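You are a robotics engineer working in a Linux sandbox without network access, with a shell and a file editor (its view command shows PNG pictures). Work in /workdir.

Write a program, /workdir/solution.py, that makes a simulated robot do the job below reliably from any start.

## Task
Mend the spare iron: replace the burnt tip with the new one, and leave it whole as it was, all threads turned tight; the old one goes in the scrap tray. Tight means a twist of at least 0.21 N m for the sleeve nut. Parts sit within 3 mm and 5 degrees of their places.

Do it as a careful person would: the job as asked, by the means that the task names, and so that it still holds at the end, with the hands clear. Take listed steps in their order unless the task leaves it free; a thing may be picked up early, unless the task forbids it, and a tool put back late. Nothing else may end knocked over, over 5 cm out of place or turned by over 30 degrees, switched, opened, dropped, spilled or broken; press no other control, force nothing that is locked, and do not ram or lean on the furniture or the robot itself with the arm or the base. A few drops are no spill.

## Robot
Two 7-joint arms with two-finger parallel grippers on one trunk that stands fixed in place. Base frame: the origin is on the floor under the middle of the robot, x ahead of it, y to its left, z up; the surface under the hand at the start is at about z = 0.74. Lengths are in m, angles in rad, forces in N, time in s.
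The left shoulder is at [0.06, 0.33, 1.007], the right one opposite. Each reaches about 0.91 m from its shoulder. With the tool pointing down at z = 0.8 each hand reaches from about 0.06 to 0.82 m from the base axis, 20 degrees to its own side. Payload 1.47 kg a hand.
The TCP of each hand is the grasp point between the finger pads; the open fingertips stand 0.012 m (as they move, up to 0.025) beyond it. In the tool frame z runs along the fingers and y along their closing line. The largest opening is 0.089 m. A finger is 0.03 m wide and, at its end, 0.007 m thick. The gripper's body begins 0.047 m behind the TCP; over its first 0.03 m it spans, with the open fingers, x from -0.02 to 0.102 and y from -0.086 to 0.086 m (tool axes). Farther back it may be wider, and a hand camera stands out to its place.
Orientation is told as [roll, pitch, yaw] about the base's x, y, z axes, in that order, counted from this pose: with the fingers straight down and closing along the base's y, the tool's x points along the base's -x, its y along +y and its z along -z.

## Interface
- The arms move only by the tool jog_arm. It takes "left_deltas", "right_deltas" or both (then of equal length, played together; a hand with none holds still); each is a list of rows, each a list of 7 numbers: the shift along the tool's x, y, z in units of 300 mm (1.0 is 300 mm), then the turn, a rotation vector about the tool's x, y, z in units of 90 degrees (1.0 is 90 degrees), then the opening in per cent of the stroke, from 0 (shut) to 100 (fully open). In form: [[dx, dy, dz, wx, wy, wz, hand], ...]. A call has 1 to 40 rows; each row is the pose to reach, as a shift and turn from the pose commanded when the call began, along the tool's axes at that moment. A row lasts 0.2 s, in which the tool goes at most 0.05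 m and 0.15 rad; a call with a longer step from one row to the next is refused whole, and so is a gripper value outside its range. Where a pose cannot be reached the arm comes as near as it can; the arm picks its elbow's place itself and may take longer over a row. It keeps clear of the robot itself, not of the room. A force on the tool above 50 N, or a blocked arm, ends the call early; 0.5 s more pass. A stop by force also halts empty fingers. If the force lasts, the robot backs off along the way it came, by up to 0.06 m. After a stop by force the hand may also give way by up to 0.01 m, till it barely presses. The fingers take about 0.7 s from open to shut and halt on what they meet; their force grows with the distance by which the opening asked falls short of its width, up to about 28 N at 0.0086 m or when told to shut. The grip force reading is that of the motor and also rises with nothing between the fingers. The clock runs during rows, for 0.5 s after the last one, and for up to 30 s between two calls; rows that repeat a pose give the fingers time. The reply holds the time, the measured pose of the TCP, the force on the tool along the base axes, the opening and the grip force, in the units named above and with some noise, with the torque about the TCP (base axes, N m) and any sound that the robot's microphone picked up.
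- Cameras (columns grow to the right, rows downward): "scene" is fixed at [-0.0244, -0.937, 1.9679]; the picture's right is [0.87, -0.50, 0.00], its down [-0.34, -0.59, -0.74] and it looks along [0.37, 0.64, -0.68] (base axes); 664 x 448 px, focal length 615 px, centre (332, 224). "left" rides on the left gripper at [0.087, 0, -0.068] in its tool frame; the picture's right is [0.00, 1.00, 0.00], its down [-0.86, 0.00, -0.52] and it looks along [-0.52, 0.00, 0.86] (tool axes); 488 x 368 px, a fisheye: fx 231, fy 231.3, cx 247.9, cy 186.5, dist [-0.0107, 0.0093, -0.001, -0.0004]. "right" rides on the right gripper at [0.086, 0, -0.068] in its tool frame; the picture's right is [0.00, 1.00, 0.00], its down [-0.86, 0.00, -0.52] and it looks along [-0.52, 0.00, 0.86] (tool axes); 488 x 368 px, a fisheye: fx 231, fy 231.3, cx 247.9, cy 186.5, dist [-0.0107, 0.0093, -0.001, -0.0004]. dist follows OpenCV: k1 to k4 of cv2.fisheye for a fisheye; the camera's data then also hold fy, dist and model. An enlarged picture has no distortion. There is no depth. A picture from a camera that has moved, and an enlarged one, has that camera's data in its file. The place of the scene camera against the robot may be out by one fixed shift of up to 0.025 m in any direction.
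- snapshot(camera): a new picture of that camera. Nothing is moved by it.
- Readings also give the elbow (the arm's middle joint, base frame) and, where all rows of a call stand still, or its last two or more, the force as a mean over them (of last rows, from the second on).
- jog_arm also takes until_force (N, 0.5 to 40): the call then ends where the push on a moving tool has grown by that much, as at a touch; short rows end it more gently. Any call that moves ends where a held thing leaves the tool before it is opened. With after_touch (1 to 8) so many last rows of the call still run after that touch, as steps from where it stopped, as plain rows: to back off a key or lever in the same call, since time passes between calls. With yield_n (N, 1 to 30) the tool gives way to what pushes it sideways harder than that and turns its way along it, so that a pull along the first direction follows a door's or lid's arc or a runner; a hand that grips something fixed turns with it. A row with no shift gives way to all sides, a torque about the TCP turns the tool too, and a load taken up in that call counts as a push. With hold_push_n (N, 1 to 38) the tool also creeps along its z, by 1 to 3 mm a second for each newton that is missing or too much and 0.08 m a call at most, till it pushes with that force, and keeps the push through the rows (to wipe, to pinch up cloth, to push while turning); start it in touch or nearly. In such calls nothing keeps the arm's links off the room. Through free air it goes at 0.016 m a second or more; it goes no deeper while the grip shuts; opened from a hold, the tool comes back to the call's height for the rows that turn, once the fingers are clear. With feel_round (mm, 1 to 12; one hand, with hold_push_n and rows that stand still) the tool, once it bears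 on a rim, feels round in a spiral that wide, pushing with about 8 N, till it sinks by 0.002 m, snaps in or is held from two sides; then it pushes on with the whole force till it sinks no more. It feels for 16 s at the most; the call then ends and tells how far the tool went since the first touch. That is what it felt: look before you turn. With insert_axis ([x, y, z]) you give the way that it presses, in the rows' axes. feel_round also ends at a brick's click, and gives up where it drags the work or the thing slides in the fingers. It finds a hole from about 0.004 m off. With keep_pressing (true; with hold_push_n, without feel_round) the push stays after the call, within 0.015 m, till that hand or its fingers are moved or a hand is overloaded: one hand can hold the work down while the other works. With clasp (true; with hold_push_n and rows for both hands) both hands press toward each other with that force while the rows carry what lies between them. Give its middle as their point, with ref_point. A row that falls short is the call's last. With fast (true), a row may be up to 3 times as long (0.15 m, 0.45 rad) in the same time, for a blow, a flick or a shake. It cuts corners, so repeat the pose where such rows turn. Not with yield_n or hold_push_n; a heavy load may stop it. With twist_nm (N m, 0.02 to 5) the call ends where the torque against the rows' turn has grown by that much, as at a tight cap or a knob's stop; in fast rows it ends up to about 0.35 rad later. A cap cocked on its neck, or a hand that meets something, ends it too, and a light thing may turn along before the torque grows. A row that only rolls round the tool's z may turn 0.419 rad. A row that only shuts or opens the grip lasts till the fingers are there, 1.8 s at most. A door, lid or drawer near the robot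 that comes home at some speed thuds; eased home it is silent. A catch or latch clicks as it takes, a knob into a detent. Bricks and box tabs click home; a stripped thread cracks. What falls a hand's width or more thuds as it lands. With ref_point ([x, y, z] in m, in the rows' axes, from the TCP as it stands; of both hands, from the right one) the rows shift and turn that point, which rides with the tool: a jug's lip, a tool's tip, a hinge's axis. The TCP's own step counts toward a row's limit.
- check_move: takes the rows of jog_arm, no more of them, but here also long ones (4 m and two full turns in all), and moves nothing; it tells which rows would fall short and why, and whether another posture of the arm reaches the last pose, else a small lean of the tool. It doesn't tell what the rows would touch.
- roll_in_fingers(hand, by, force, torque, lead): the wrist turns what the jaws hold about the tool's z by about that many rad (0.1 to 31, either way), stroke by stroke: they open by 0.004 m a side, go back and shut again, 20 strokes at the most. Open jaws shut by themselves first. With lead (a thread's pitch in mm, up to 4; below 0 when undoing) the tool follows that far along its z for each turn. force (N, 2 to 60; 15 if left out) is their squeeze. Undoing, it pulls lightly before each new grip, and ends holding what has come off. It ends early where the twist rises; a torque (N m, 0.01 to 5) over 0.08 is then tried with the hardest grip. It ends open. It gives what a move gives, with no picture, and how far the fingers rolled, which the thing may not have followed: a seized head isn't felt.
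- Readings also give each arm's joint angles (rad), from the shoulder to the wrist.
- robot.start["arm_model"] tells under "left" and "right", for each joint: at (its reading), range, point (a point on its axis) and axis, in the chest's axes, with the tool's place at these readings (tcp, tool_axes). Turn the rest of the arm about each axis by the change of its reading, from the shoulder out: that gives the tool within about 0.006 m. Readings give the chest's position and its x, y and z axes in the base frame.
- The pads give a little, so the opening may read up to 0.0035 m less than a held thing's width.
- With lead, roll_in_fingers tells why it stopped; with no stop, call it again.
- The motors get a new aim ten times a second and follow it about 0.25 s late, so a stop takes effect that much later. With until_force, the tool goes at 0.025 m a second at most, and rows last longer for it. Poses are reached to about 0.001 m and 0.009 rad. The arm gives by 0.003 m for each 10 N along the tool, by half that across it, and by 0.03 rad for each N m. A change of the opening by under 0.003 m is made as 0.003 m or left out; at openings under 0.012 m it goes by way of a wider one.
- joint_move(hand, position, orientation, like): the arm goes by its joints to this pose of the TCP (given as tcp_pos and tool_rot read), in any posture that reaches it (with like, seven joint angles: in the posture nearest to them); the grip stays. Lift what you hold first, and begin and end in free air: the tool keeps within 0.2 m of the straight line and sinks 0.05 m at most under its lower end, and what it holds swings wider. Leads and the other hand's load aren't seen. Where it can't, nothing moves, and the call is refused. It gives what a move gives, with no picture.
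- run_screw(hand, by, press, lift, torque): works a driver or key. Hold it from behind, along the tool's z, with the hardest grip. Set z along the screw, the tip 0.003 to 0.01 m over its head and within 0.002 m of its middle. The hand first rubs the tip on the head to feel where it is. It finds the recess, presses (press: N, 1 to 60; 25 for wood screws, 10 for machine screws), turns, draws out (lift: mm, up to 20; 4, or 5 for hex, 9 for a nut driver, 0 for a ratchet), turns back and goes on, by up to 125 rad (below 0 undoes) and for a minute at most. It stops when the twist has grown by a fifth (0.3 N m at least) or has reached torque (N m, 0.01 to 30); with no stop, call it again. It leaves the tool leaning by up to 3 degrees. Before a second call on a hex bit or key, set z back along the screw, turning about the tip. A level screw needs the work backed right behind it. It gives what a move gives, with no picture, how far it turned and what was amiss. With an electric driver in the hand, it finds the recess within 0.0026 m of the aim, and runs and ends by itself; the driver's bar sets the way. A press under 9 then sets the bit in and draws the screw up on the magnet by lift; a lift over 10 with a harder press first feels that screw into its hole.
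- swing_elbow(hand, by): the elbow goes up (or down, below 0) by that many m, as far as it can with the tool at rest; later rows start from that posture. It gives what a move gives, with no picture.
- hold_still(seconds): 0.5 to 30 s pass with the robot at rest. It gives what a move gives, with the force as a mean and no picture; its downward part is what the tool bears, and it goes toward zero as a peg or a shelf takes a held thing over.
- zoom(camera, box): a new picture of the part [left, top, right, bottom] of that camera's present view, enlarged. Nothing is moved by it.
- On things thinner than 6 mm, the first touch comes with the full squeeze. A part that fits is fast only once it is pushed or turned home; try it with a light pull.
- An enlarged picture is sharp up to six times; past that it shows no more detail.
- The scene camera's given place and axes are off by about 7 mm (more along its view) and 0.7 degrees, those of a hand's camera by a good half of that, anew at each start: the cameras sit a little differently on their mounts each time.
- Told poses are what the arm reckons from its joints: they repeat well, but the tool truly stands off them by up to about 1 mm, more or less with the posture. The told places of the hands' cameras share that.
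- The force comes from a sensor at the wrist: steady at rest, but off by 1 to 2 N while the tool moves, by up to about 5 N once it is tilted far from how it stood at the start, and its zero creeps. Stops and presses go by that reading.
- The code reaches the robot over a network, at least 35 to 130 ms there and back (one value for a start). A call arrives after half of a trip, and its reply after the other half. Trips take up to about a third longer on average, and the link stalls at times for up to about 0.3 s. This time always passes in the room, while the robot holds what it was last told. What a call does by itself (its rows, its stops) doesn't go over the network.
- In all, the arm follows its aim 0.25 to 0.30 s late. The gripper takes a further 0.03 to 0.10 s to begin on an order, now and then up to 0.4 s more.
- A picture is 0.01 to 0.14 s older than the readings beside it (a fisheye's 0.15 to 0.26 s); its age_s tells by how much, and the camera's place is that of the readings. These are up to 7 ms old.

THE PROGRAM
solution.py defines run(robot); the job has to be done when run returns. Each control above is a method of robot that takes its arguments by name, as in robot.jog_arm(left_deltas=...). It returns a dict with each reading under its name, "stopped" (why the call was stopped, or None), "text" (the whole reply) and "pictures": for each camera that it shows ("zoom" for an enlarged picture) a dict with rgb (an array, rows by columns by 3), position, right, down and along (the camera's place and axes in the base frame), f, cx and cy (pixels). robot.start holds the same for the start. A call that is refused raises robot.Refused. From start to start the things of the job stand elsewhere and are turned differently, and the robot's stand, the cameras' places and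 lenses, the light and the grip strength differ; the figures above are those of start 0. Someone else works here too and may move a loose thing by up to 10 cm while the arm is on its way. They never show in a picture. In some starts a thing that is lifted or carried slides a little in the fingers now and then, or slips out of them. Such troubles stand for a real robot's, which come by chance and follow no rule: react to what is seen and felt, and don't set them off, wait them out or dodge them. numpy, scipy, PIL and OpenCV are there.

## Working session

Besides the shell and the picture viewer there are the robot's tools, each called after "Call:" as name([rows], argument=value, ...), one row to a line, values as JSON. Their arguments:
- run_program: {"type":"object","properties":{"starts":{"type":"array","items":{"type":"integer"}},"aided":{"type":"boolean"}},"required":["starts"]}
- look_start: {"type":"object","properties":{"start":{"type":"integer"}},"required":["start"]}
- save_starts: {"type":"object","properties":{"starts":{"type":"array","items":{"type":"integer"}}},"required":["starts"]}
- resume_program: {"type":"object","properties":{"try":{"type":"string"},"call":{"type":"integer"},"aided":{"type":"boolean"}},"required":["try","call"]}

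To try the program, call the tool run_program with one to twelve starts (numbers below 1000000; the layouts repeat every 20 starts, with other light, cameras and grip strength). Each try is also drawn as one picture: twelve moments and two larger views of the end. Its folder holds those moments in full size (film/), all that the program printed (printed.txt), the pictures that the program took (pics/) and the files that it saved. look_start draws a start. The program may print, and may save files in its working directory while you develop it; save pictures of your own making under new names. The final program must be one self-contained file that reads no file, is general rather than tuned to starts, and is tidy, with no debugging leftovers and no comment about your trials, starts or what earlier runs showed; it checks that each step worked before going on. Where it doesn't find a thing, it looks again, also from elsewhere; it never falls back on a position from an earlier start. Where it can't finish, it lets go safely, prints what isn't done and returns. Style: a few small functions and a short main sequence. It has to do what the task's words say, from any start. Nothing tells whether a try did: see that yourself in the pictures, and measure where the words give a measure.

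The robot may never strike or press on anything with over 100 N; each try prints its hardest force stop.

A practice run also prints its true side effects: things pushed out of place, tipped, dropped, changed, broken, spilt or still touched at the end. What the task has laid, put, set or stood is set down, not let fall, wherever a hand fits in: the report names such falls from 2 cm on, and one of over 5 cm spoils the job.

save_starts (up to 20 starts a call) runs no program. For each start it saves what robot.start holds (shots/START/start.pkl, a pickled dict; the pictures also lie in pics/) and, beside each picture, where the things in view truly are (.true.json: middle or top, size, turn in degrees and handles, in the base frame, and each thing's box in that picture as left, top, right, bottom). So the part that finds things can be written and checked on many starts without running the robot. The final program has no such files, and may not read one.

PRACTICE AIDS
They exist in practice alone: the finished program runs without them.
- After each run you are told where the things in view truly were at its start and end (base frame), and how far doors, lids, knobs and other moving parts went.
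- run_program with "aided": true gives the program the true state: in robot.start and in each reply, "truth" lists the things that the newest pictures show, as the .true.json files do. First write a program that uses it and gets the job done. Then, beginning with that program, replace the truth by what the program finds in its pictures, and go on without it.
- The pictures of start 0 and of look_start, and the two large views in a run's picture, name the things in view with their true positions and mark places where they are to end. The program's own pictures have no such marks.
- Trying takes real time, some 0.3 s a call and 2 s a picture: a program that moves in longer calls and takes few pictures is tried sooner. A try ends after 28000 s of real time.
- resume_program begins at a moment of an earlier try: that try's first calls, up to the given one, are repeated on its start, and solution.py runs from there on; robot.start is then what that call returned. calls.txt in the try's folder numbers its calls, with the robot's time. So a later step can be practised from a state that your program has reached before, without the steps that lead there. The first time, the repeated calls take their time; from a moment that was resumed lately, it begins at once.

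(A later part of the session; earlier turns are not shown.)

View /workdir/m_right.png

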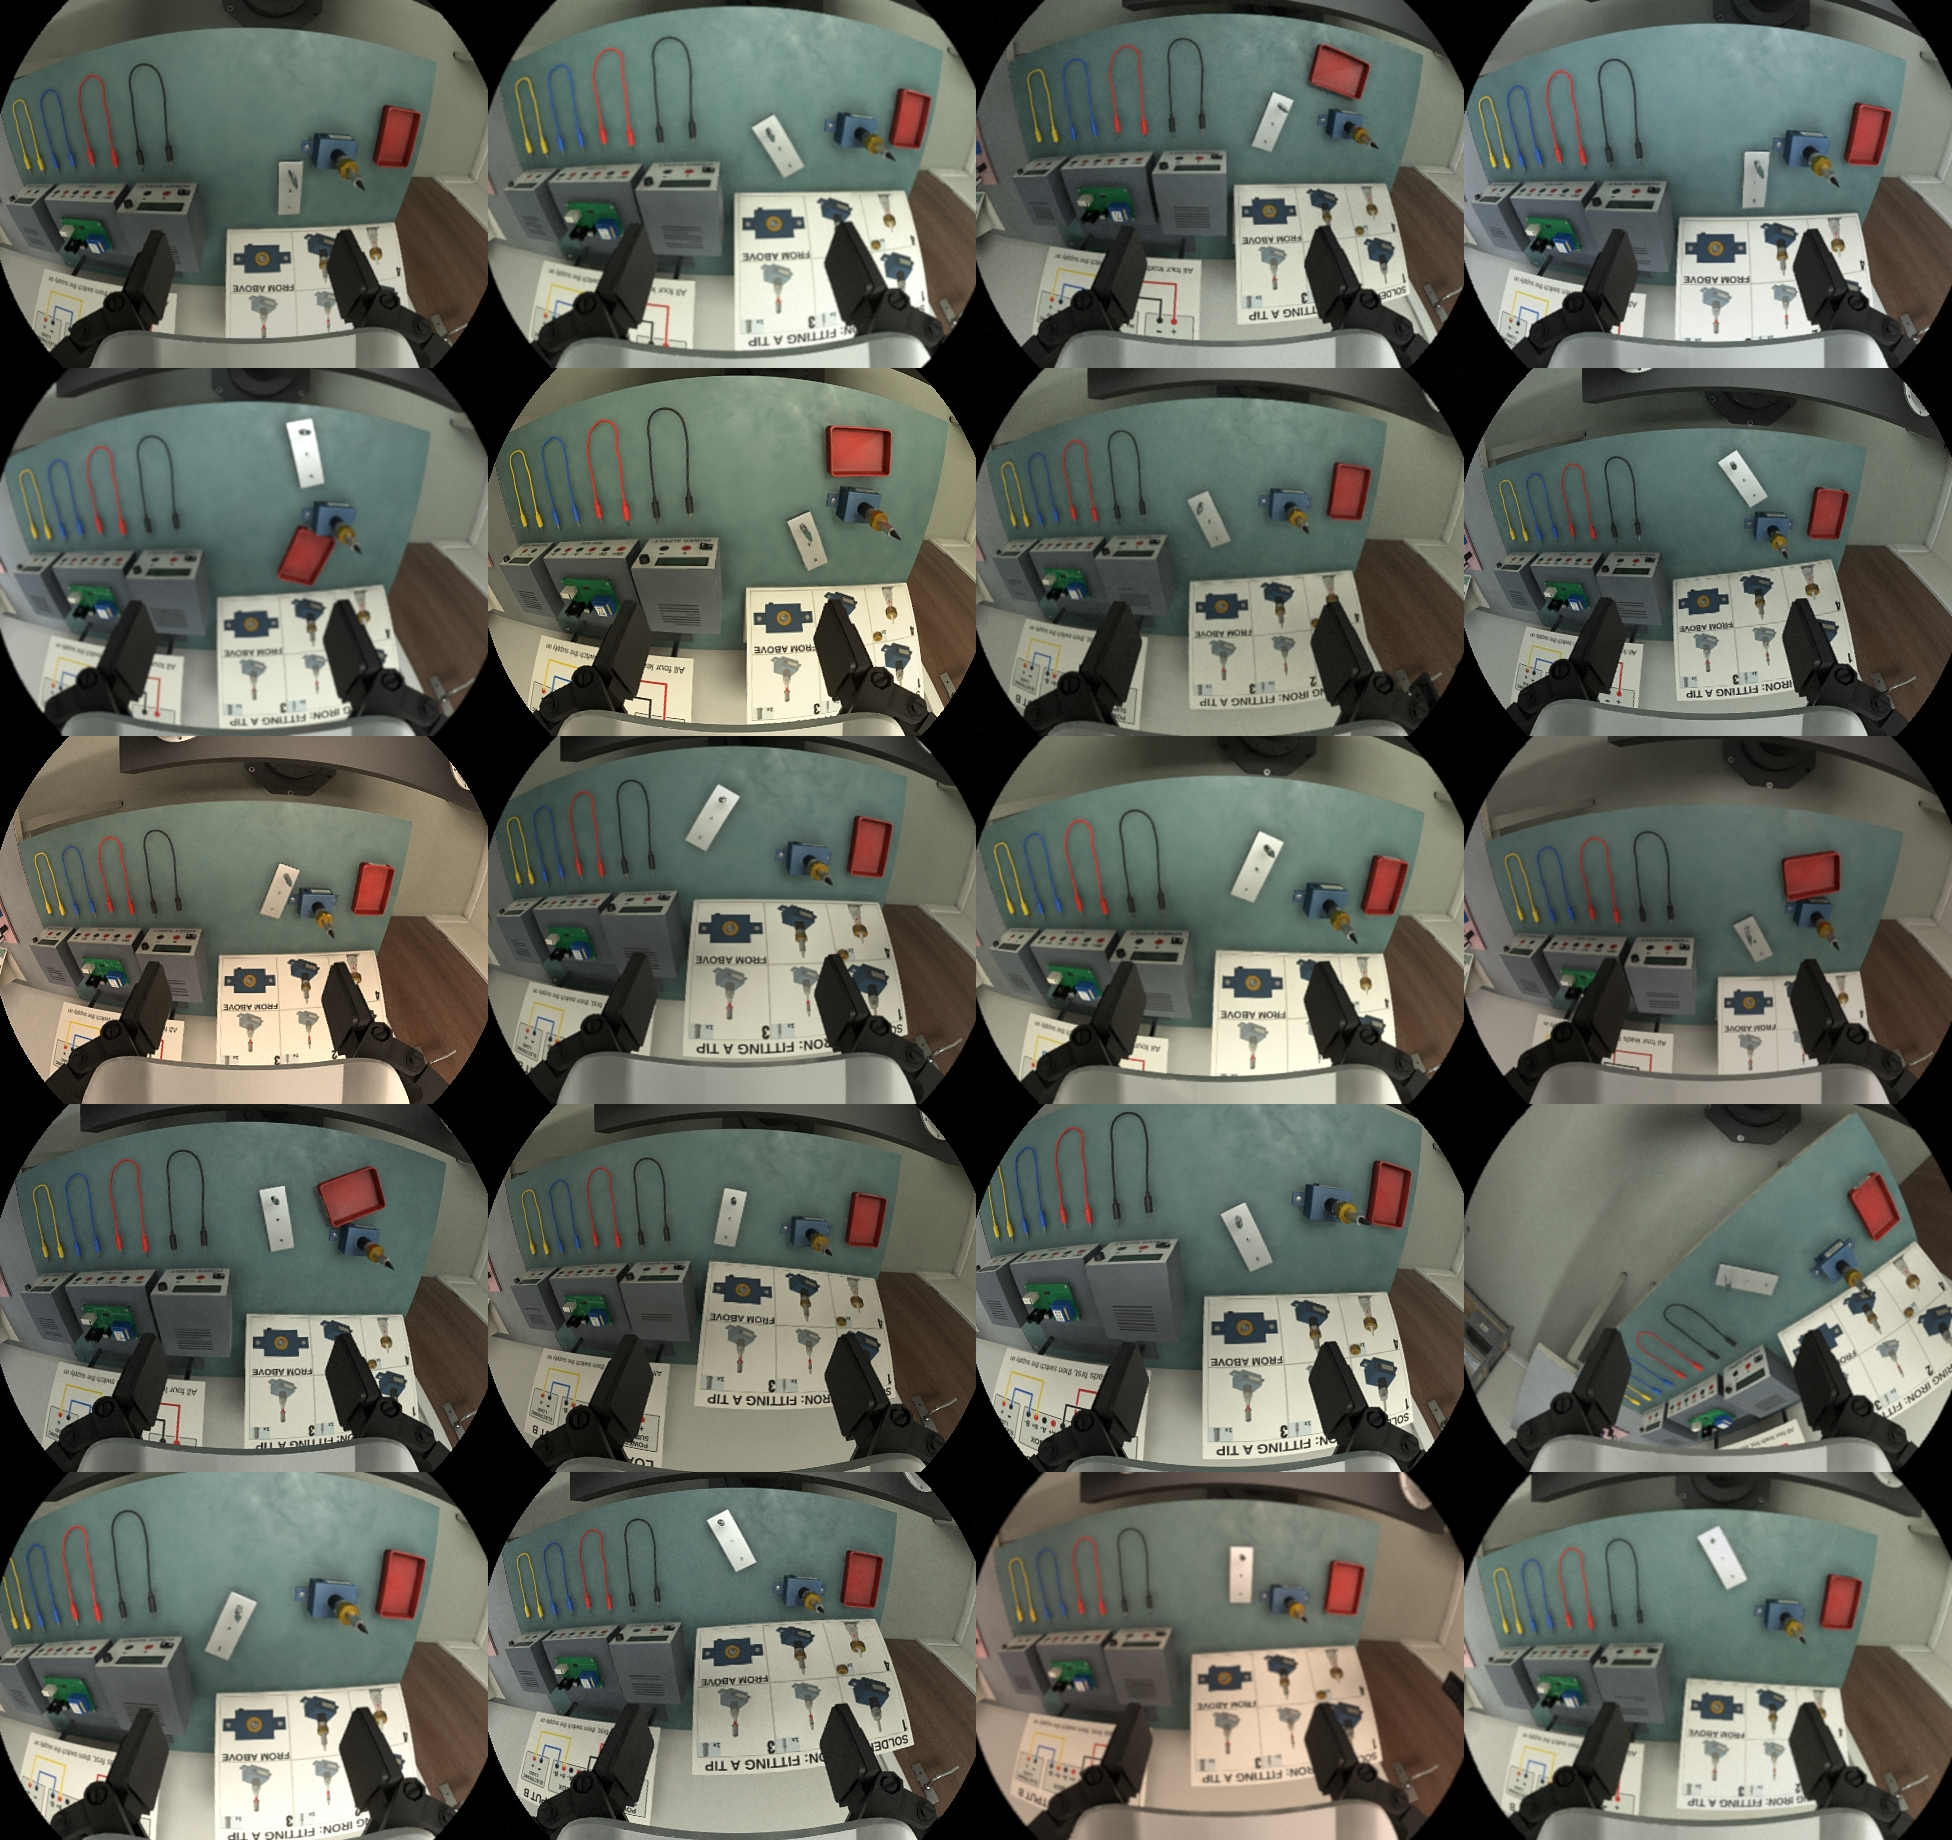

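```bash
mkdir -p /workdir/dev; cd /workdir; cat > dev/base.py <<'E'
import numpy as np, cv2, pickle
from scipy.spatial.transform import Rotation as Rot
from PIL import Image
R0=np.diag([-1.,1.,-1.])
def rotm(rpy): return Rot.from_euler('xyz',rpy).as_matrix()@R0
class Arm:
    def __init__(s,robot,name):
        s.r=robot; s.n=name; s.last=robot.start
        s.p=np.array(robot.start[name+'_tcp_pos']); s.R=rotm(robot.start[name+'_tool_rot']); s.g=100
    def sync(s,rep):
        s.last=rep
        s.p=np.array(rep[s.n+'_tcp_pos']); s.R=rotm(rep[s.n+'_tool_rot'])
    def go(s,p=None,R=None,g=None,step=0.04,rstep=0.13,hold=0,**kw):
        p=s.p if p is None else np.array(p,float); R=s.R if R is None else R
        if g is not None: s.g=g
        d=s.R.T@(p-s.p); w=Rot.from_matrix(s.R.T@R).as_rotvec()
        n=int(max(1,np.ceil(np.linalg.norm(d)/step),np.ceil(np.linalg.norm(w)/rstep)))
        rows=[[*(d*k/n/0.3),*(w*k/n/(np.pi/2)),s.g] for k in range(1,n+1)]
        rows+= [rows[-1]]*hold
        rep=s.r.jog_arm(**{s.n+'_deltas':[[float(v) for v in r] for r in rows]},**kw)
        if rep['stopped']: s.sync(rep); print('STOP',rep['stopped'])
        else: s.p=p; s.R=R; s.last=rep
        return rep
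def save(pic,name):
    Image.fromarray(pic['rgb']).save(name+'.png'); pickle.dump(pic,open(name+'.pkl','wb'))
def truth(rep,name):
    for t in rep['truth']:
        if t['name']==name and 'centre' in t: return t
E
cat dev/base.py > solution.py; cat >> solution.py <<'E'
def run(robot):
    print(robot.start['truth'])
    z=robot.zoom(camera='scene',box=[345,110,495,290]); print(z['text']); print({k:v for k,v in z['pictures']['zoom'].items() if k!='rgb'}, z['pictures']['zoom']['rgb'].shape)
    save(z['pictures']['zoom'],'scene_leaf')
    a=Arm(robot,'right'); l=Arm(robot,'left')
    l.go([0.35,0.40,1.1])
    rep=a.go([0.50,0.05,1.10],rotm([0,-0.35,0])); print(rep['text']); print(rep['pictures'].keys())
    z=robot.zoom(camera='right',box=[100,60,400,300]); save(z['pictures']['zoom'],'leaf')
    print({k:v for k,v in z['pictures']['zoom'].items() if k!='rgb'}, z['pictures']['zoom']['rgb'].shape)
    z=robot.zoom(camera='right',box=[100,100,260,260]); save(z['pictures']['zoom'],'leaf1')
    z=robot.zoom(camera='right',box=[240,100,400,260]); save(z['pictures']['zoom'],'leaf2')
    rep=a.go([0.47,0.04,0.93],rotm([0,0,0])); print(rep['text'])
    save(robot.snapshot(camera='right')['pictures']['right'],'iron0')
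    z=robot.zoom(camera='right',box=[180,100,320,260]); save(z['pictures']['zoom'],'iron1')
    rep=a.go([0.45,-0.04,0.93],rotm([0,0,0]))
    rep=a.go([0.45,-0.04,0.86],rotm([0,-0.3,0]))
    save(robot.snapshot(camera='right')['pictures']['right'],'iron2')
    rep=a.go([0.58,-0.034,0.90],rotm([0,0,0]))
    save(robot.snapshot(camera='right')['pictures']['right'],'stand0')
    z=robot.zoom(camera='right',box=[180,80,320,260]); save(z['pictures']['zoom'],'stand1')
    rep=a.go([0.45,-0.034,0.95],rotm([0,0,0]))
E
```

```text
(no output)
```

Call:
run_program(starts=[0], aided=true)

```text
start 0: the program ran to its end; ended at 12 s after 16 calls; force stops 0; side effects: none; picture: runs/002_start0/film.png
truly, at the start (base frame, m): new tip middle [0.552, -0.034, 0.783], turned -87.0 degrees; tip sleeve middle [0.505, 0.04, 0.851], turned -90.0 degrees; sleeve nut middle [0.505, 0.04, 0.829], turned -90.0 degrees; burnt tip middle [0.505, 0.04, 0.861], turned -90.0 degrees; scrap tray top [0.47, 0.178, 0.744], turned -90.0 degrees; scrap tray middle [0.47, 0.178, 0.753], turned -90.0 degrees; power supply switch middle [0.578, -0.23, 0.782], turned to -12.0 degrees (shut -12.0, open 12.0); black plug middle [0.518, -0.259, 0.746], turned -90.0 degrees; tip stand middle [0.592, -0.031, 0.751], turned 3.0 degrees; black test lead middle [0.416, -0.29, 0.743]; power supply middle [0.65, -0.278, 0.792], turned -90.0 degrees; black plug middle [0.524, -0.321, 0.746], turned -90.0 degrees; red plug middle [0.525, -0.382, 0.746], turned -90.0 degrees; red test lead middle [0.417, -0.412, 0.743]; leaflet middle [0.792, 0.052, 0.873], turned -89.0 degrees
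truly, at the end (base frame, m): new tip middle [0.552, -0.034, 0.783], turned -87.0 degrees; tip sleeve middle [0.505, 0.04, 0.851], turned -90.0 degrees; sleeve nut middle [0.505, 0.04, 0.829], turned -90.0 degrees; burnt tip middle [0.505, 0.04, 0.861], turned -90.0 degrees; scrap tray top [0.47, 0.178, 0.744], turned -90.0 degrees; tip stand middle [0.592, -0.031, 0.751], turned 3.0 degrees; power supply switch middle [0.578, -0.23, 0.782], turned to -12.0 degrees (shut -12.0, open 12.0); scrap tray middle [0.47, 0.178, 0.753], turned -90.0 degrees; black plug middle [0.518, -0.259, 0.746], turned -90.0 degrees; black test lead middle [0.416, -0.29, 0.743]; power supply middle [0.65, -0.278, 0.792], turned -90.0 degrees; black plug middle [0.524, -0.321, 0.746], turned -90.0 degrees; leaflet middle [0.792, 0.052, 0.873], turned -89.0 degrees; red plug middle [0.525, -0.382, 0.746], turned -90.0 degrees; red test lead middle [0.417, -0.412, 0.743]
truly, parts that move: power supply switch turns from -12 (shut) to 12 (open) degrees: -12 at the start, -12 to -12 on the way, -12 at the end
, {'name': 'red test lead', 'centre': [0.417, -0.412, 0.743], 'corners': [[0.359, -0.386, 0.742], [0.361, -0.434, 0.742], [0.492, -0.444, 0.746], [0.5, -0.382, 0.746]], 'top_z': 0.746}, {'name': 'leaflet', 'centre': [0.792, 0.052, 0.873], 'size': [0.42, 0.193, 0.265], 'yaw': -89.0, 'tilt': 0, 'foot_top_z': [0.74, 1.005]}]
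2.49 times; it has an f, cx and cy of its own
{'position': array([-0.0244, -0.937 ,  1.9679]), 'right': array([ 0.8651, -0.5015,  0.    ]), 'down': array([-0.3393, -0.5853, -0.7364]), 'along': array([ 0.3693,  0.6371, -0.6765]), 'f': 1531.7, 'cx': 113.0, 'cy': 283.7, 'age_s': 0.056} (448, 664, 3)
clock: 3.5
left_tcp_pos: [0.35, 0.3997, 1.0996]
left_tool_rot: [0.003, -0.002, -0.002]
left_contact_force: [0.2, -0.2, -0.2]
left_torque: [0.02, 0.03, -0.01]
left_gripper_width: 0.0887
left_grasp_force: 0.2
left_joint angles: [1.127, -1.035, -0.705, 2.14, -0.621, 1.852, -2.621]
left_elbow: [-0.009, 0.5539, 1.1909]
right_tcp_pos: [0.4999, 0.0502, 1.1]
right_tool_rot: [0.0, -0.349, 0.0]
right_contact_force: [0.3, 0.3, 0.0]
right_torque: [-0.04, 0.03, -0.04]
right_gripper_width: 0.0887
right_grasp_force: 0.1
right_joint angles: [0.738, 0.154, 0.073, 1.564, -0.281, 1.192, -2.258]
right_elbow: [0.129, -0.2621, 1.2878]
right joints allow a turn about the tool's z of: [5.236, -0.698]
chest position: [0.0001, -0.0001, 1.007]
chest axes: [[1.0, 0.0001, 0.0], [-0.0001, 1.0, 0.0001], [0.0, -0.0001, 1.0]]
dict_keys([])
{'position': array([0.3961, 0.0513, 1.1341]), 'right': array([-1.0e-04,  1.0e+00, -1.2e-03]), 'down': array([0.628 , 0.001 , 0.7783]), 'along': array([ 7.783e-01, -7.000e-04, -6.280e-01]), 'f': 279.1, 'cx': 238.9, 'cy': 257.0, 'age_s': 0.198} (488, 488, 3)
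clock: 5.7
left_tcp_pos: [0.3499, 0.3997, 1.0996]
left_tool_rot: [0.002, -0.002, -0.002]
left_contact_force: [-0.1, -0.2, -0.1]
left_torque: [0.05, -0.02, -0.01]
left_gripper_width: 0.0887
left_grasp_force: 0.1
left_joint angles: [1.127, -1.035, -0.705, 2.14, -0.621, 1.852, -2.621]
left_elbow: [-0.009, 0.5539, 1.1909]
right_tcp_pos: [0.4698, 0.0398, 0.9305]
right_tool_rot: [0.005, -0.004, 0.002]
right_contact_force: [-0.4, 0.3, 0.3]
right_torque: [-0.03, -0.06, 0.0]
right_gripper_width: 0.0887
right_grasp_force: 0.1
right_joint angles: [0.639, 0.3, 0.108, 1.766, -0.035, 1.072, -2.386]
right_elbow: [0.1662, -0.2439, 1.271]
right joints allow a turn about the tool's z of: [6.109, -0.698]
chest position: [-0.0, -0.0, 1.007]
chest axes: [[1.0, 0.0, 0.0001], [0.0, 1.0, 0.0], [-0.0001, 0.0, 1.0]]
```

```bash
cd /workdir; ls -R runs/002_start0; cat runs/002_start0/calls.txt; cd runs/002_start0; python3 -c "
from PIL import Image
import glob,os
fs=['scene_leaf','leaf','leaf1','leaf2']
im=Image.new('RGB',(1400,1000))
for i,f in enumerate(fs):
    p=glob.glob('**/'+f+'.png',recursive=True)[0]
    a=Image.open(p)
    if i: a=a.rotate(180)
    im.paste(a,(700*(i%2),500*(i//2)))
im.save('/workdir/v.png')
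fs=['iron0','iron1','iron2','stand0','stand1']
im=Image.new('RGB',(1500,1000))
for i,f in enumerate(fs):
    p=glob.glob('**/'+f+'.png',recursive=True)[0]
    a=Image.open(p).rotate(180)
    im.paste(a,(500*(i%3),500*(i//3)))
im.save('/workdir/v2.png')
"
```

```text
runs/002_start0:
calls.txt
film
film.png
iron0.pkl
iron0.png
iron1.pkl
iron1.png
iron2.pkl
iron2.png
leaf.pkl
leaf.png
leaf1.pkl
leaf1.png
leaf2.pkl
leaf2.png
pics
printed.txt
scene_leaf.pkl
scene_leaf.png
solution.py
stand0.pkl
stand0.png
stand1.pkl
stand1.png

runs/002_start0/film:
00_0s.png
01_0s.png
02_6s.png
03_6s.png
04_6s.png
05_6s.png
06_12s.png
07_12s.png
08_12s.png
09_12s.png
10_12s.png
11_12s.png

runs/002_start0/pics:
000_left.json
000_left.png
000_right.json
000_right.png
000_scene.json
000_scene.png
001_zoom.json
001_zoom.png
004_zoom.json
004_zoom.png
005_zoom.json
005_zoom.png
006_zoom.json
006_zoom.png
009_right.json
009_right.png
010_zoom.json
010_zoom.png
013_right.json
013_right.png
015_right.json
015_right.png
016_zoom.json
016_zoom.png
1 0.1 s zoom
2 1.9 s jog_arm
3 3.5 s jog_arm
4 3.5 s zoom
5 3.8 s zoom
6 4.0 s zoom
7 5.7 s jog_arm
8 5.8 s snapshot
9 6.0 s zoom
10 7.3 s jog_arm
11 8.5 s jog_arm
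12 8.5 s snapshot
13 10.2 s jog_arm
14 10.2 s snapshot
15 10.4 s zoom
16 12.1 s jog_arm
```

View /workdir/v.png

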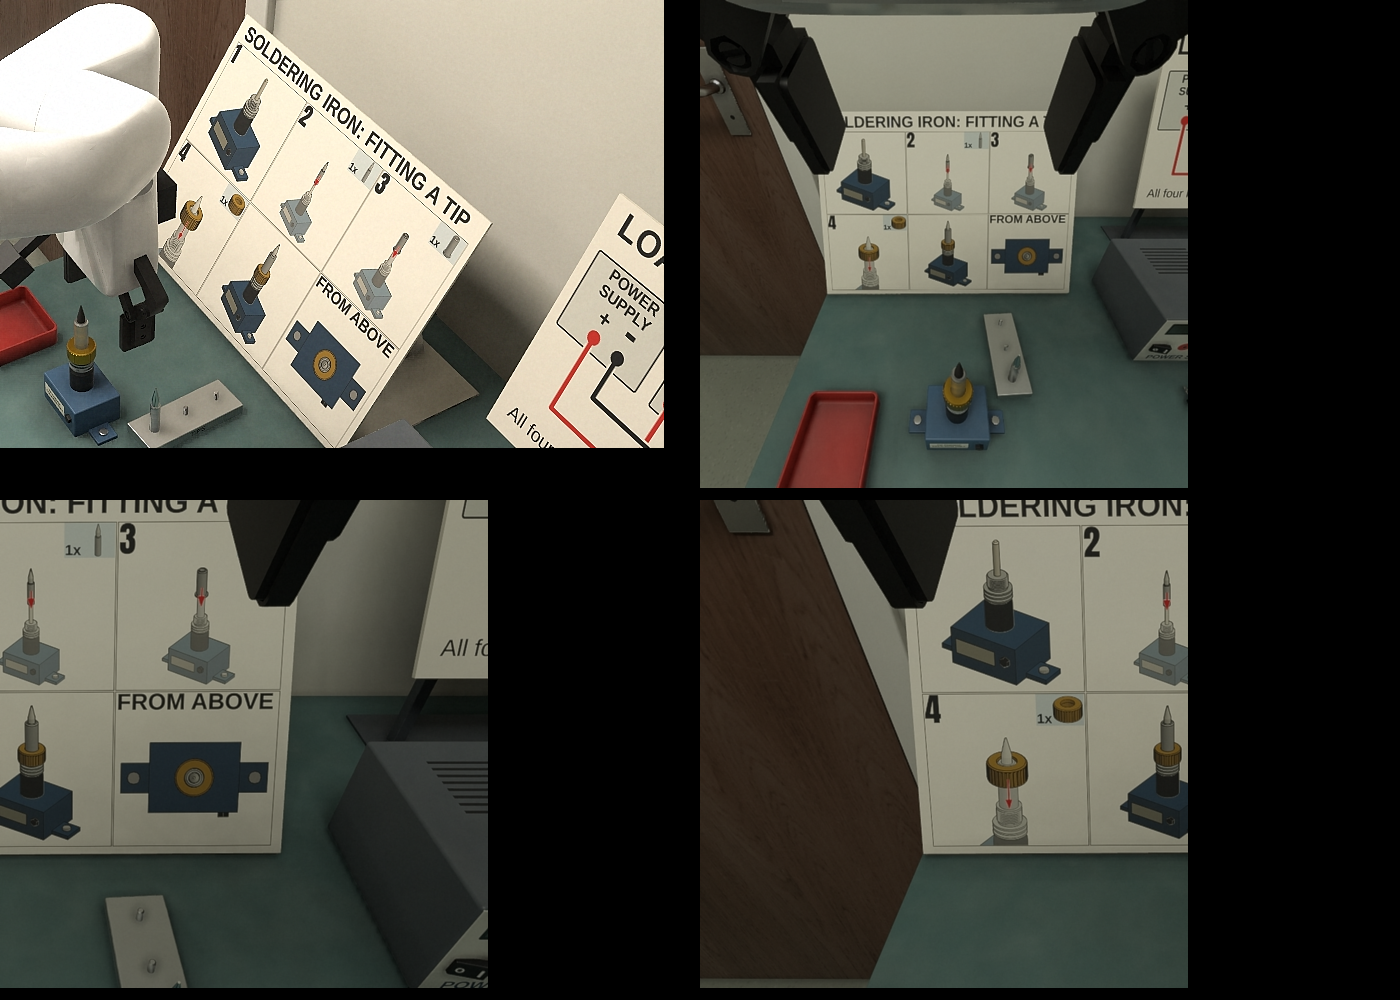

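View /workdir/v2.png

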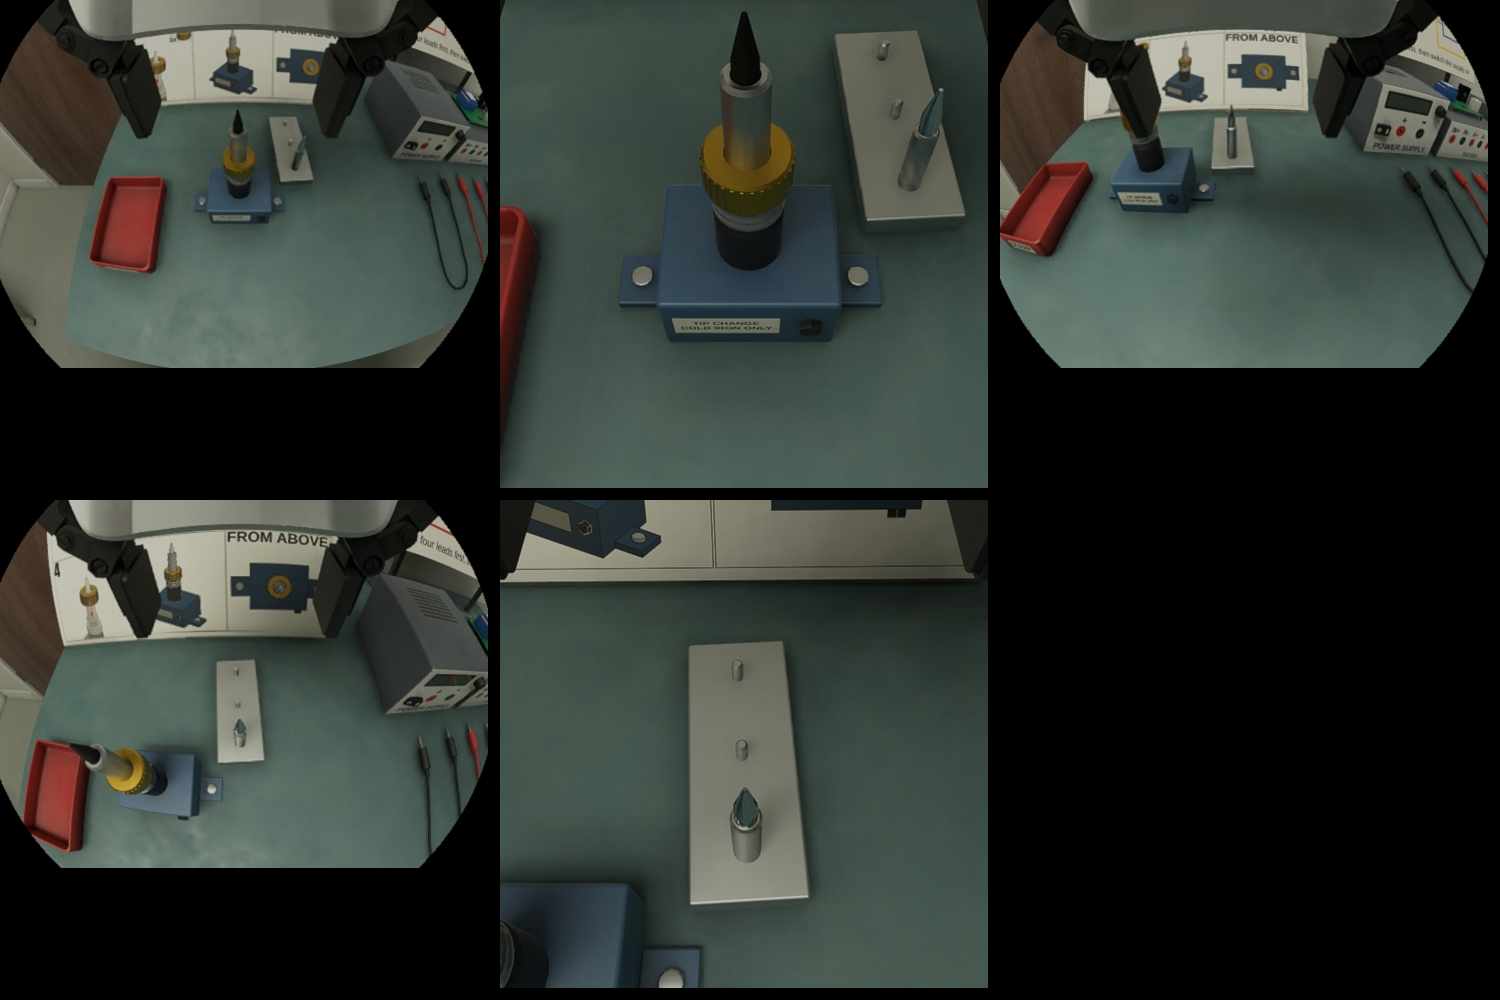

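```bash
cd /workdir; cat >> dev/base.py <<'E'
def brief(rep,n='right',tag=''):
    extra=[l for l in rep['text'].split('\n') if not any(l.startswith(k) for k in ['clock','left_','right_','chest'])]
    print(tag,rep['clock'],'p',rep[n+'_tcp_pos'],'r',rep[n+'_tool_rot'],'F',rep[n+'_contact_force'],'T',rep[n+'_torque'],'w',rep[n+'_gripper_width'],rep[n+'_grasp_force'],'|',rep['stopped'],extra)
def pct(w): return float(np.clip(w/0.0887*100,0,100))
def shot(robot,name,box=None,cam='right'):
    r=robot.zoom(camera=cam,box=box) if box else robot.snapshot(camera=cam)
    save(list(r['pictures'].values())[0],name)
    if 'truth' in r:
        for t in r['truth']:
            if t['name'] in('new tip','burnt tip','tip sleeve','sleeve nut'): print('    ',name,t['name'],t['centre'],t['yaw'],t['tilt'])
    return r
E
cat dev/base.py > solution.py; cat >> solution.py <<'E'
def run(robot):
    a=Arm(robot,'right'); l=Arm(robot,'left')
    l.go([0.35,0.45,1.1])
    X,Y=0.505,0.04
    brief(a.go([X,Y,0.95],rotm([0,0,0]),g=pct(0.05)))
    shot(robot,'a0',[188,140,308,260])
    brief(a.go([X,Y,0.87]))
    brief(a.go([X,Y,0.850],until_force=4,hold=2))
    shot(robot,'a1',[168,140,328,300])
    brief(a.go(g=0,hold=5))
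    shot(robot,'a2',[168,140,328,300])
    for i in range(4):
        r=robot.roll_in_fingers(hand='right',by=-8,force=30,lead=-1.5)
        brief(r); print(r.keys())
        shot(robot,f'b{i}',[168,140,328,300])
        if r['right_gripper_width']<0.032: break
    print(r['text'])
E
```

```text
(no output)
```

Call:
run_program(starts=[0], aided=true)

```text
start 0: the program ran to its end; ended at 181 s after 16 calls; force stops 0; side effects: none; picture: runs/003_start0/film.png
truly, at the start (base frame, m): new tip middle [0.552, -0.034, 0.783], turned -87.0 degrees; tip sleeve middle [0.505, 0.04, 0.851], turned -90.0 degrees; sleeve nut middle [0.505, 0.04, 0.829], turned -90.0 degrees; burnt tip middle [0.505, 0.04, 0.861], turned -90.0 degrees; scrap tray top [0.47, 0.178, 0.744], turned -90.0 degrees; scrap tray middle [0.47, 0.178, 0.753], turned -90.0 degrees; power supply switch middle [0.578, -0.23, 0.782], turned to -12.0 degrees (shut -12.0, open 12.0); black plug middle [0.518, -0.259, 0.746], turned -90.0 degrees; tip stand middle [0.592, -0.031, 0.751], turned 3.0 degrees; black test lead middle [0.416, -0.29, 0.743]; power supply middle [0.65, -0.278, 0.792], turned -90.0 degrees; black plug middle [0.524, -0.321, 0.746], turned -90.0 degrees; red plug middle [0.525, -0.382, 0.746], turned -90.0 degrees; red test lead middle [0.417, -0.412, 0.743]; leaflet middle [0.792, 0.052, 0.873], turned -89.0 degrees
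truly, at the end (base frame, m): new tip middle [0.552, -0.034, 0.783], turned -87.0 degrees; tip sleeve middle [0.505, 0.04, 0.851], turned -89.0 degrees; sleeve nut middle [0.505, 0.04, 0.834], turned -58.0 degrees; burnt tip middle [0.505, 0.04, 0.861], turned -90.0 degrees; scrap tray top [0.47, 0.178, 0.744], turned -90.0 degrees; tip stand middle [0.592, -0.031, 0.751], turned 3.0 degrees; scrap tray middle [0.47, 0.178, 0.753], turned -90.0 degrees; leaflet middle [0.792, 0.052, 0.873], turned -89.0 degrees; power supply switch middle [0.578, -0.23, 0.782], turned to -12.0 degrees (shut -12.0, open 12.0); black plug middle [0.518, -0.259, 0.746], turned -90.0 degrees; power supply middle [0.65, -0.278, 0.792], turned -90.0 degrees; black test lead middle [0.416, -0.29, 0.743]; black plug middle [0.524, -0.321, 0.746], turned -90.0 degrees; red plug middle [0.525, -0.382, 0.746], turned -90.0 degrees
truly, parts that move: power supply switch turns from -12 (shut) to 12 (open) degrees: -12 at the start, -12 to -12 on the way, -12 at the end
[0.505, 0.04, 0.861] -90.0 0
 141.7 p [0.5049, 0.0401, 0.8543] r [-0.005, -0.012, -1.124] F [-0.4, 0.0, -0.1] T [-0.01, -0.06, 0.0] w 0.0452 0.1 | None ['fingers rolled: -7.994', 'strokes: 4']
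dict_keys(['stopped', 'text', 'clock', 'left_tcp_pos', 'left_tool_rot', 'left_contact_force', 'left_mean force', 'left_torque', 'left_gripper_width', 'left_grasp_force', 'left_joint angles', 'left_elbow', 'right_tcp_pos', 'right_tool_rot', 'right_contact_force', 'right_mean force', 'right_torque', 'right_gripper_width', 'right_grasp_force', 'right_joint angles', 'right_elbow', 'chest position', 'chest axes', 'fingers rolled', 'strokes', 'truth', 'pictures'])
     b2 new tip [0.552, -0.034, 0.783] -87.0 0
     b2 tip sleeve [0.505, 0.04, 0.851] -89.0 0
     b2 sleeve nut [0.505, 0.04, 0.833] -156.0 0
     b2 burnt tip [0.505, 0.04, 0.861] -90.0 0
 180.4 p [0.5042, 0.0399, 0.8553] r [-0.012, 0.003, 0.588] F [-0.3, -0.1, 0.1] T [0.0, -0.03, 0.0] w 0.0452 0.1 | None ['fingers rolled: -7.994', 'strokes: 4']
dict_keys(['stopped', 'text', 'clock', 'left_tcp_pos', 'left_tool_rot', 'left_contact_force', 'left_mean force', 'left_torque', 'left_gripper_width', 'left_grasp_force', 'left_joint angles', 'left_elbow', 'right_tcp_pos', 'right_tool_rot', 'right_contact_force', 'right_mean force', 'right_torque', 'right_gripper_width', 'right_grasp_force', 'right_joint angles', 'right_elbow', 'chest position', 'chest axes', 'fingers rolled', 'strokes', 'truth', 'pictures'])
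     b3 new tip [0.552, -0.034, 0.783] -87.0 0
     b3 tip sleeve [0.505, 0.04, 0.851] -89.0 0
     b3 sleeve nut [0.505, 0.04, 0.834] -58.0 0
     b3 burnt tip [0.505, 0.04, 0.861] -90.0 0
clock: 180.4
left_tcp_pos: [0.35, 0.45, 1.1001]
left_tool_rot: [0.002, -0.002, -0.002]
left_contact_force: [0.3, -0.2, -0.2]
left_mean force: [0.17, -0.13, -0.15]
left_torque: [0.02, 0.06, -0.01]
left_gripper_width: 0.0887
left_grasp_force: 0.0
left_joint angles: [1.079, -1.065, -0.75, 2.093, -0.681, 1.888, -2.738]
left_elbow: [-0.021, 0.5559, 1.1829]
right_tcp_pos: [0.5042, 0.0399, 0.8553]
right_tool_rot: [-0.012, 0.003, 0.588]
right_contact_force: [-0.3, -0.1, 0.1]
right_mean force: [-0.34, -0.08, 0.14]
right_torque: [0.0, -0.03, 0.0]
right_gripper_width: 0.0452
right_grasp_force: 0.1
right_joint angles: [0.091, 0.607, 0.738, 1.707, -0.482, 1.021, -2.728]
right_elbow: [0.255, -0.2771, 1.2251]
chest position: [0.0001, -0.0, 1.007]
chest axes: [[1.0, 0.0, 0.0], [0.0, 1.0, 0.0], [0.0, 0.0, 1.0]]
fingers rolled: -7.994
strokes: 4
```

```bash
cd /workdir; cat > mont.py <<'E'
import sys,glob
from PIL import Image, ImageDraw
d=sys.argv[1]; fs=sys.argv[2:]
ps=[]
for f in fs: ps+=sorted(glob.glob(f'{d}/{f}.png'))
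n=len(ps); c=min(n,4 if n>6 else 3); r=(n+c-1)//c
im=Image.new('RGB',(492*c,492*r))
for i,p in enumerate(ps):
    a=Image.open(p).convert('RGB')
    if a.width>500: a=a.resize((488,int(a.height*488/a.width)))
    else: a=a.rotate(180)
    ImageDraw.Draw(a).text((4,4),p.split('/')[-1],fill=(255,255,0))
    im.paste(a,(492*(i%c),492*(i//c)))
im.save('/workdir/v.png')
E
grep -v -e dict_keys -e '^left' -e '^right' runs/003_start0/printed.txt | grep -v -e 'new tip' -e burnt; python3 mont.py runs/003_start0 a0 a1 a2 b0 b1 b3
```

```text
 3.7 p [0.5047, 0.0408, 0.9508] r [-0.002, 0.002, 0.0] F [-0.1, 0.2, 0.6] T [-0.03, 0.0, -0.01] w 0.0499 0.1 | None ["right joints allow a turn about the tool's z of: [6.109, -0.698]"]
     a0 tip sleeve [0.505, 0.04, 0.851] -90.0 0
     a0 sleeve nut [0.505, 0.04, 0.829] -90.0 0
 4.9 p [0.5049, 0.0401, 0.8709] r [0.0, 0.0, 0.0] F [-0.1, 0.3, 0.1] T [-0.03, -0.02, -0.01] w 0.0499 0.1 | None ["right joints allow a turn about the tool's z of: [6.109, -0.698]"]
 6.7 p [0.5046, 0.0398, 0.8502] r [0.0, 0.0, 0.0] F [0.1, -0.1, -0.1] T [0.01, 0.02, -0.01] w 0.0499 0.2 | None ["right joints allow a turn about the tool's z of: [6.109, -0.698]"]
     a1 tip sleeve [0.505, 0.04, 0.851] -90.0 0
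     a1 sleeve nut [0.505, 0.04, 0.829] -90.0 0
 9.1 p [0.5047, 0.0398, 0.8503] r [0.0, 0.0, 0.0] F [0.2, -0.2, -0.2] T [0.0, 0.03, -0.01] w 0.0299 27.7 | None ["right joints allow a turn about the tool's z of: [6.109, -0.698]"]
     a2 tip sleeve [0.505, 0.04, 0.851] -90.0 0
     a2 sleeve nut [0.505, 0.04, 0.829] -90.0 0
 56.7 p [0.505, 0.0399, 0.8516] r [-0.007, 0.003, -1.424] F [0.1, -0.5, 0.1] T [0.06, 0.02, -0.01] w 0.0452 0.1 | None ['fingers rolled: -7.994', 'strokes: 4']
     b0 tip sleeve [0.505, 0.04, 0.851] -89.0 0
     b0 sleeve nut [0.505, 0.04, 0.83] 8.0 0
 95.1 p [0.5052, 0.0402, 0.8528] r [-0.009, 0.005, 0.295] F [0.3, 0.1, 0.0] T [-0.02, 0.04, -0.01] w 0.0452 0.0 | None ['fingers rolled: -7.994', 'strokes: 4']
     b1 tip sleeve [0.505, 0.04, 0.851] -89.0 0
     b1 sleeve nut [0.505, 0.04, 0.831] 106.0 0
 141.7 p [0.5049, 0.0401, 0.8543] r [-0.005, -0.012, -1.124] F [-0.4, 0.0, -0.1] T [-0.01, -0.06, 0.0] w 0.0452 0.1 | None ['fingers rolled: -7.994', 'strokes: 4']
     b2 tip sleeve [0.505, 0.04, 0.851] -89.0 0
     b2 sleeve nut [0.505, 0.04, 0.833] -156.0 0
 180.4 p [0.5042, 0.0399, 0.8553] r [-0.012, 0.003, 0.588] F [-0.3, -0.1, 0.1] T [0.0, -0.03, 0.0] w 0.0452 0.1 | None ['fingers rolled: -7.994', 'strokes: 4']
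     b3 tip sleeve [0.505, 0.04, 0.851] -89.0 0
     b3 sleeve nut [0.505, 0.04, 0.834] -58.0 0
clock: 180.4
chest position: [0.0001, -0.0, 1.007]
chest axes: [[1.0, 0.0, 0.0], [0.0, 1.0, 0.0], [0.0, 0.0, 1.0]]
fingers rolled: -7.994
strokes: 4
```

View /workdir/v.png

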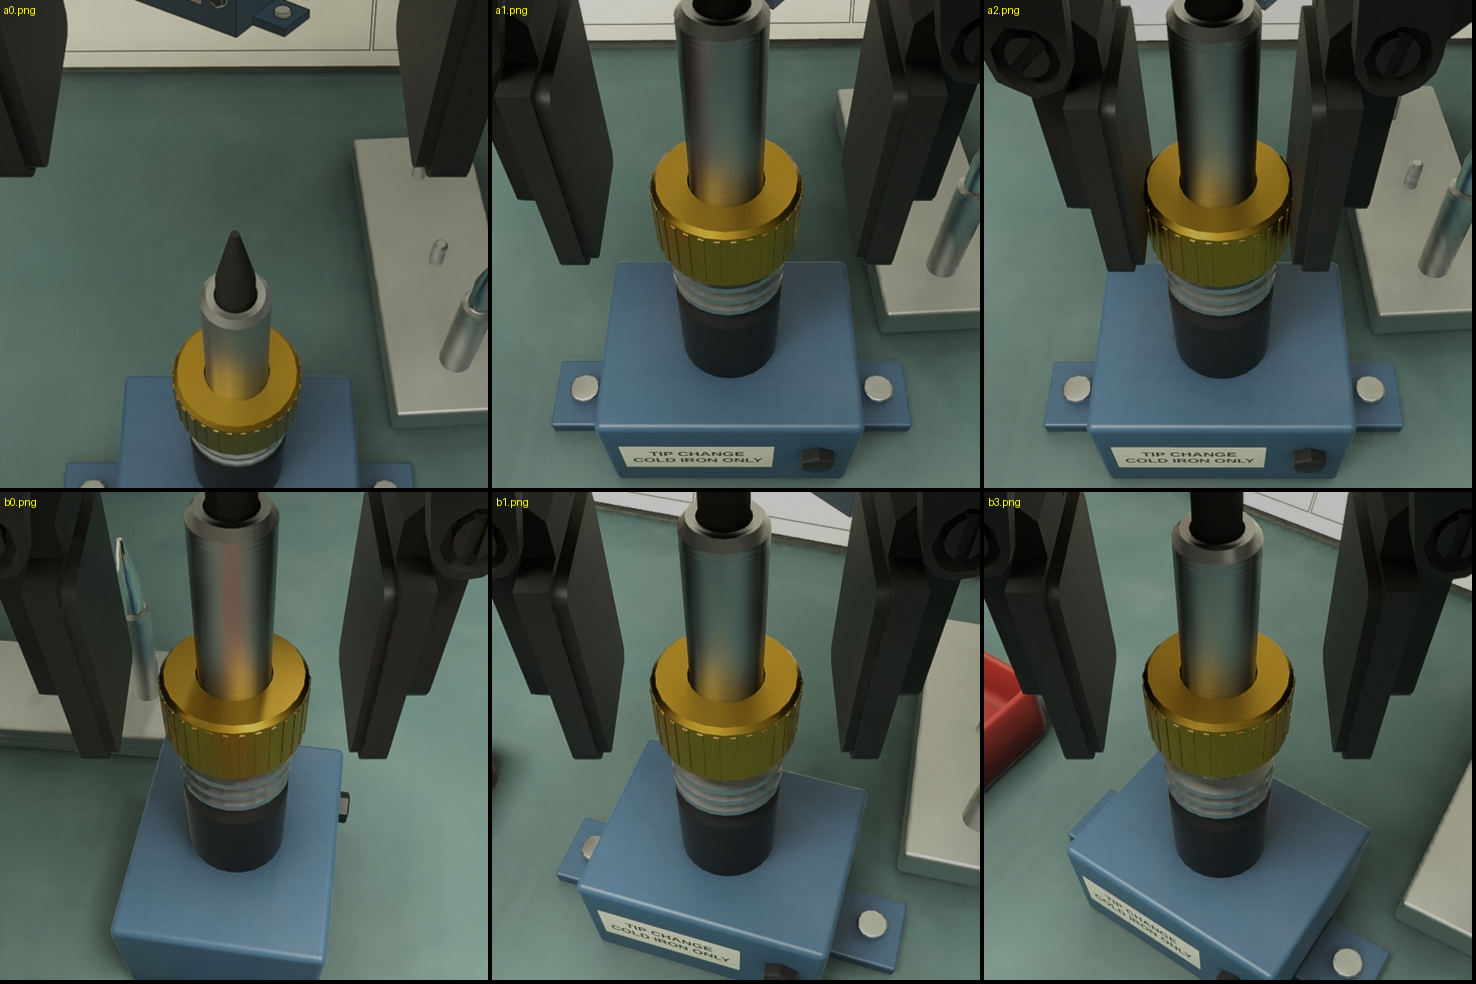

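```bash
cd /workdir; cat dev/base.py > solution.py; cat >> solution.py <<'E'
def run(robot):
    a=Arm(robot,'right'); l=Arm(robot,'left')
    X,Y=0.505,0.04
    for i in range(6):
        r=robot.roll_in_fingers(hand='right',by=-4,force=30,lead=-1.0)
        brief(r)
        shot(robot,f'b{i}',[168,140,328,300])
        if r['right_gripper_width']<0.032: break
    a.sync(r); a.g=0
    brief(a.go([X,Y,0.94],step=0.01,until_force=6))
    brief(a.go([X,Y,0.96],rotm([0,0,0])))
    shot(robot,'c0',[168,140,328,300])
    brief(a.go([X-0.1,Y,0.96]))
    brief(a.go([X-0.1,Y,0.79]))
    brief(a.go([X-0.1,Y,0.76],until_force=3,step=0.002))
    shot(robot,'c1',[168,140,328,300])
    brief(a.go(g=pct(0.05),hold=3))
    brief(a.go([X-0.1,Y,0.96]))
    brief(a.go([X-0.03,Y,0.91]))
    shot(robot,'c2',[188,140,308,260])
    brief(a.go([X,Y,0.93]))
    brief(a.go([X,Y,0.868],g=pct(0.035)))
    brief(a.go(g=0,hold=5))
    shot(robot,'c3',[168,140,328,300])
    brief(a.go([X,Y,0.95],step=0.01,until_force=6))
    shot(robot,'c4',[168,140,328,300])
    brief(a.go([X-0.1,Y-0.07,0.96]))
    brief(a.go([X-0.1,Y-0.07,0.80]))
    brief(a.go([X-0.1,Y-0.07,0.76],until_force=3,step=0.002))
    shot(robot,'c5',[168,140,328,300])
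    brief(a.go(g=pct(0.04),hold=3))
    brief(a.go([X-0.1,Y-0.07,0.96]))
    brief(a.go([X-0.03,Y,0.91]))
    shot(robot,'c6',[188,140,308,260])
    brief(a.go([X,Y,0.93]))
    brief(a.go([X,Y,0.868],g=pct(0.035)))
    brief(a.go(g=0,hold=5))
    shot(robot,'c7',[168,140,328,300])
    brief(a.go([X,Y,0.93],step=0.01,until_force=10))
    shot(robot,'c8',[168,140,328,300])
    brief(a.go([X-0.03,Y+0.03,0.93]))
    shot(robot,'c9',[128,100,328,300])
E
```

```text
(no output)
```

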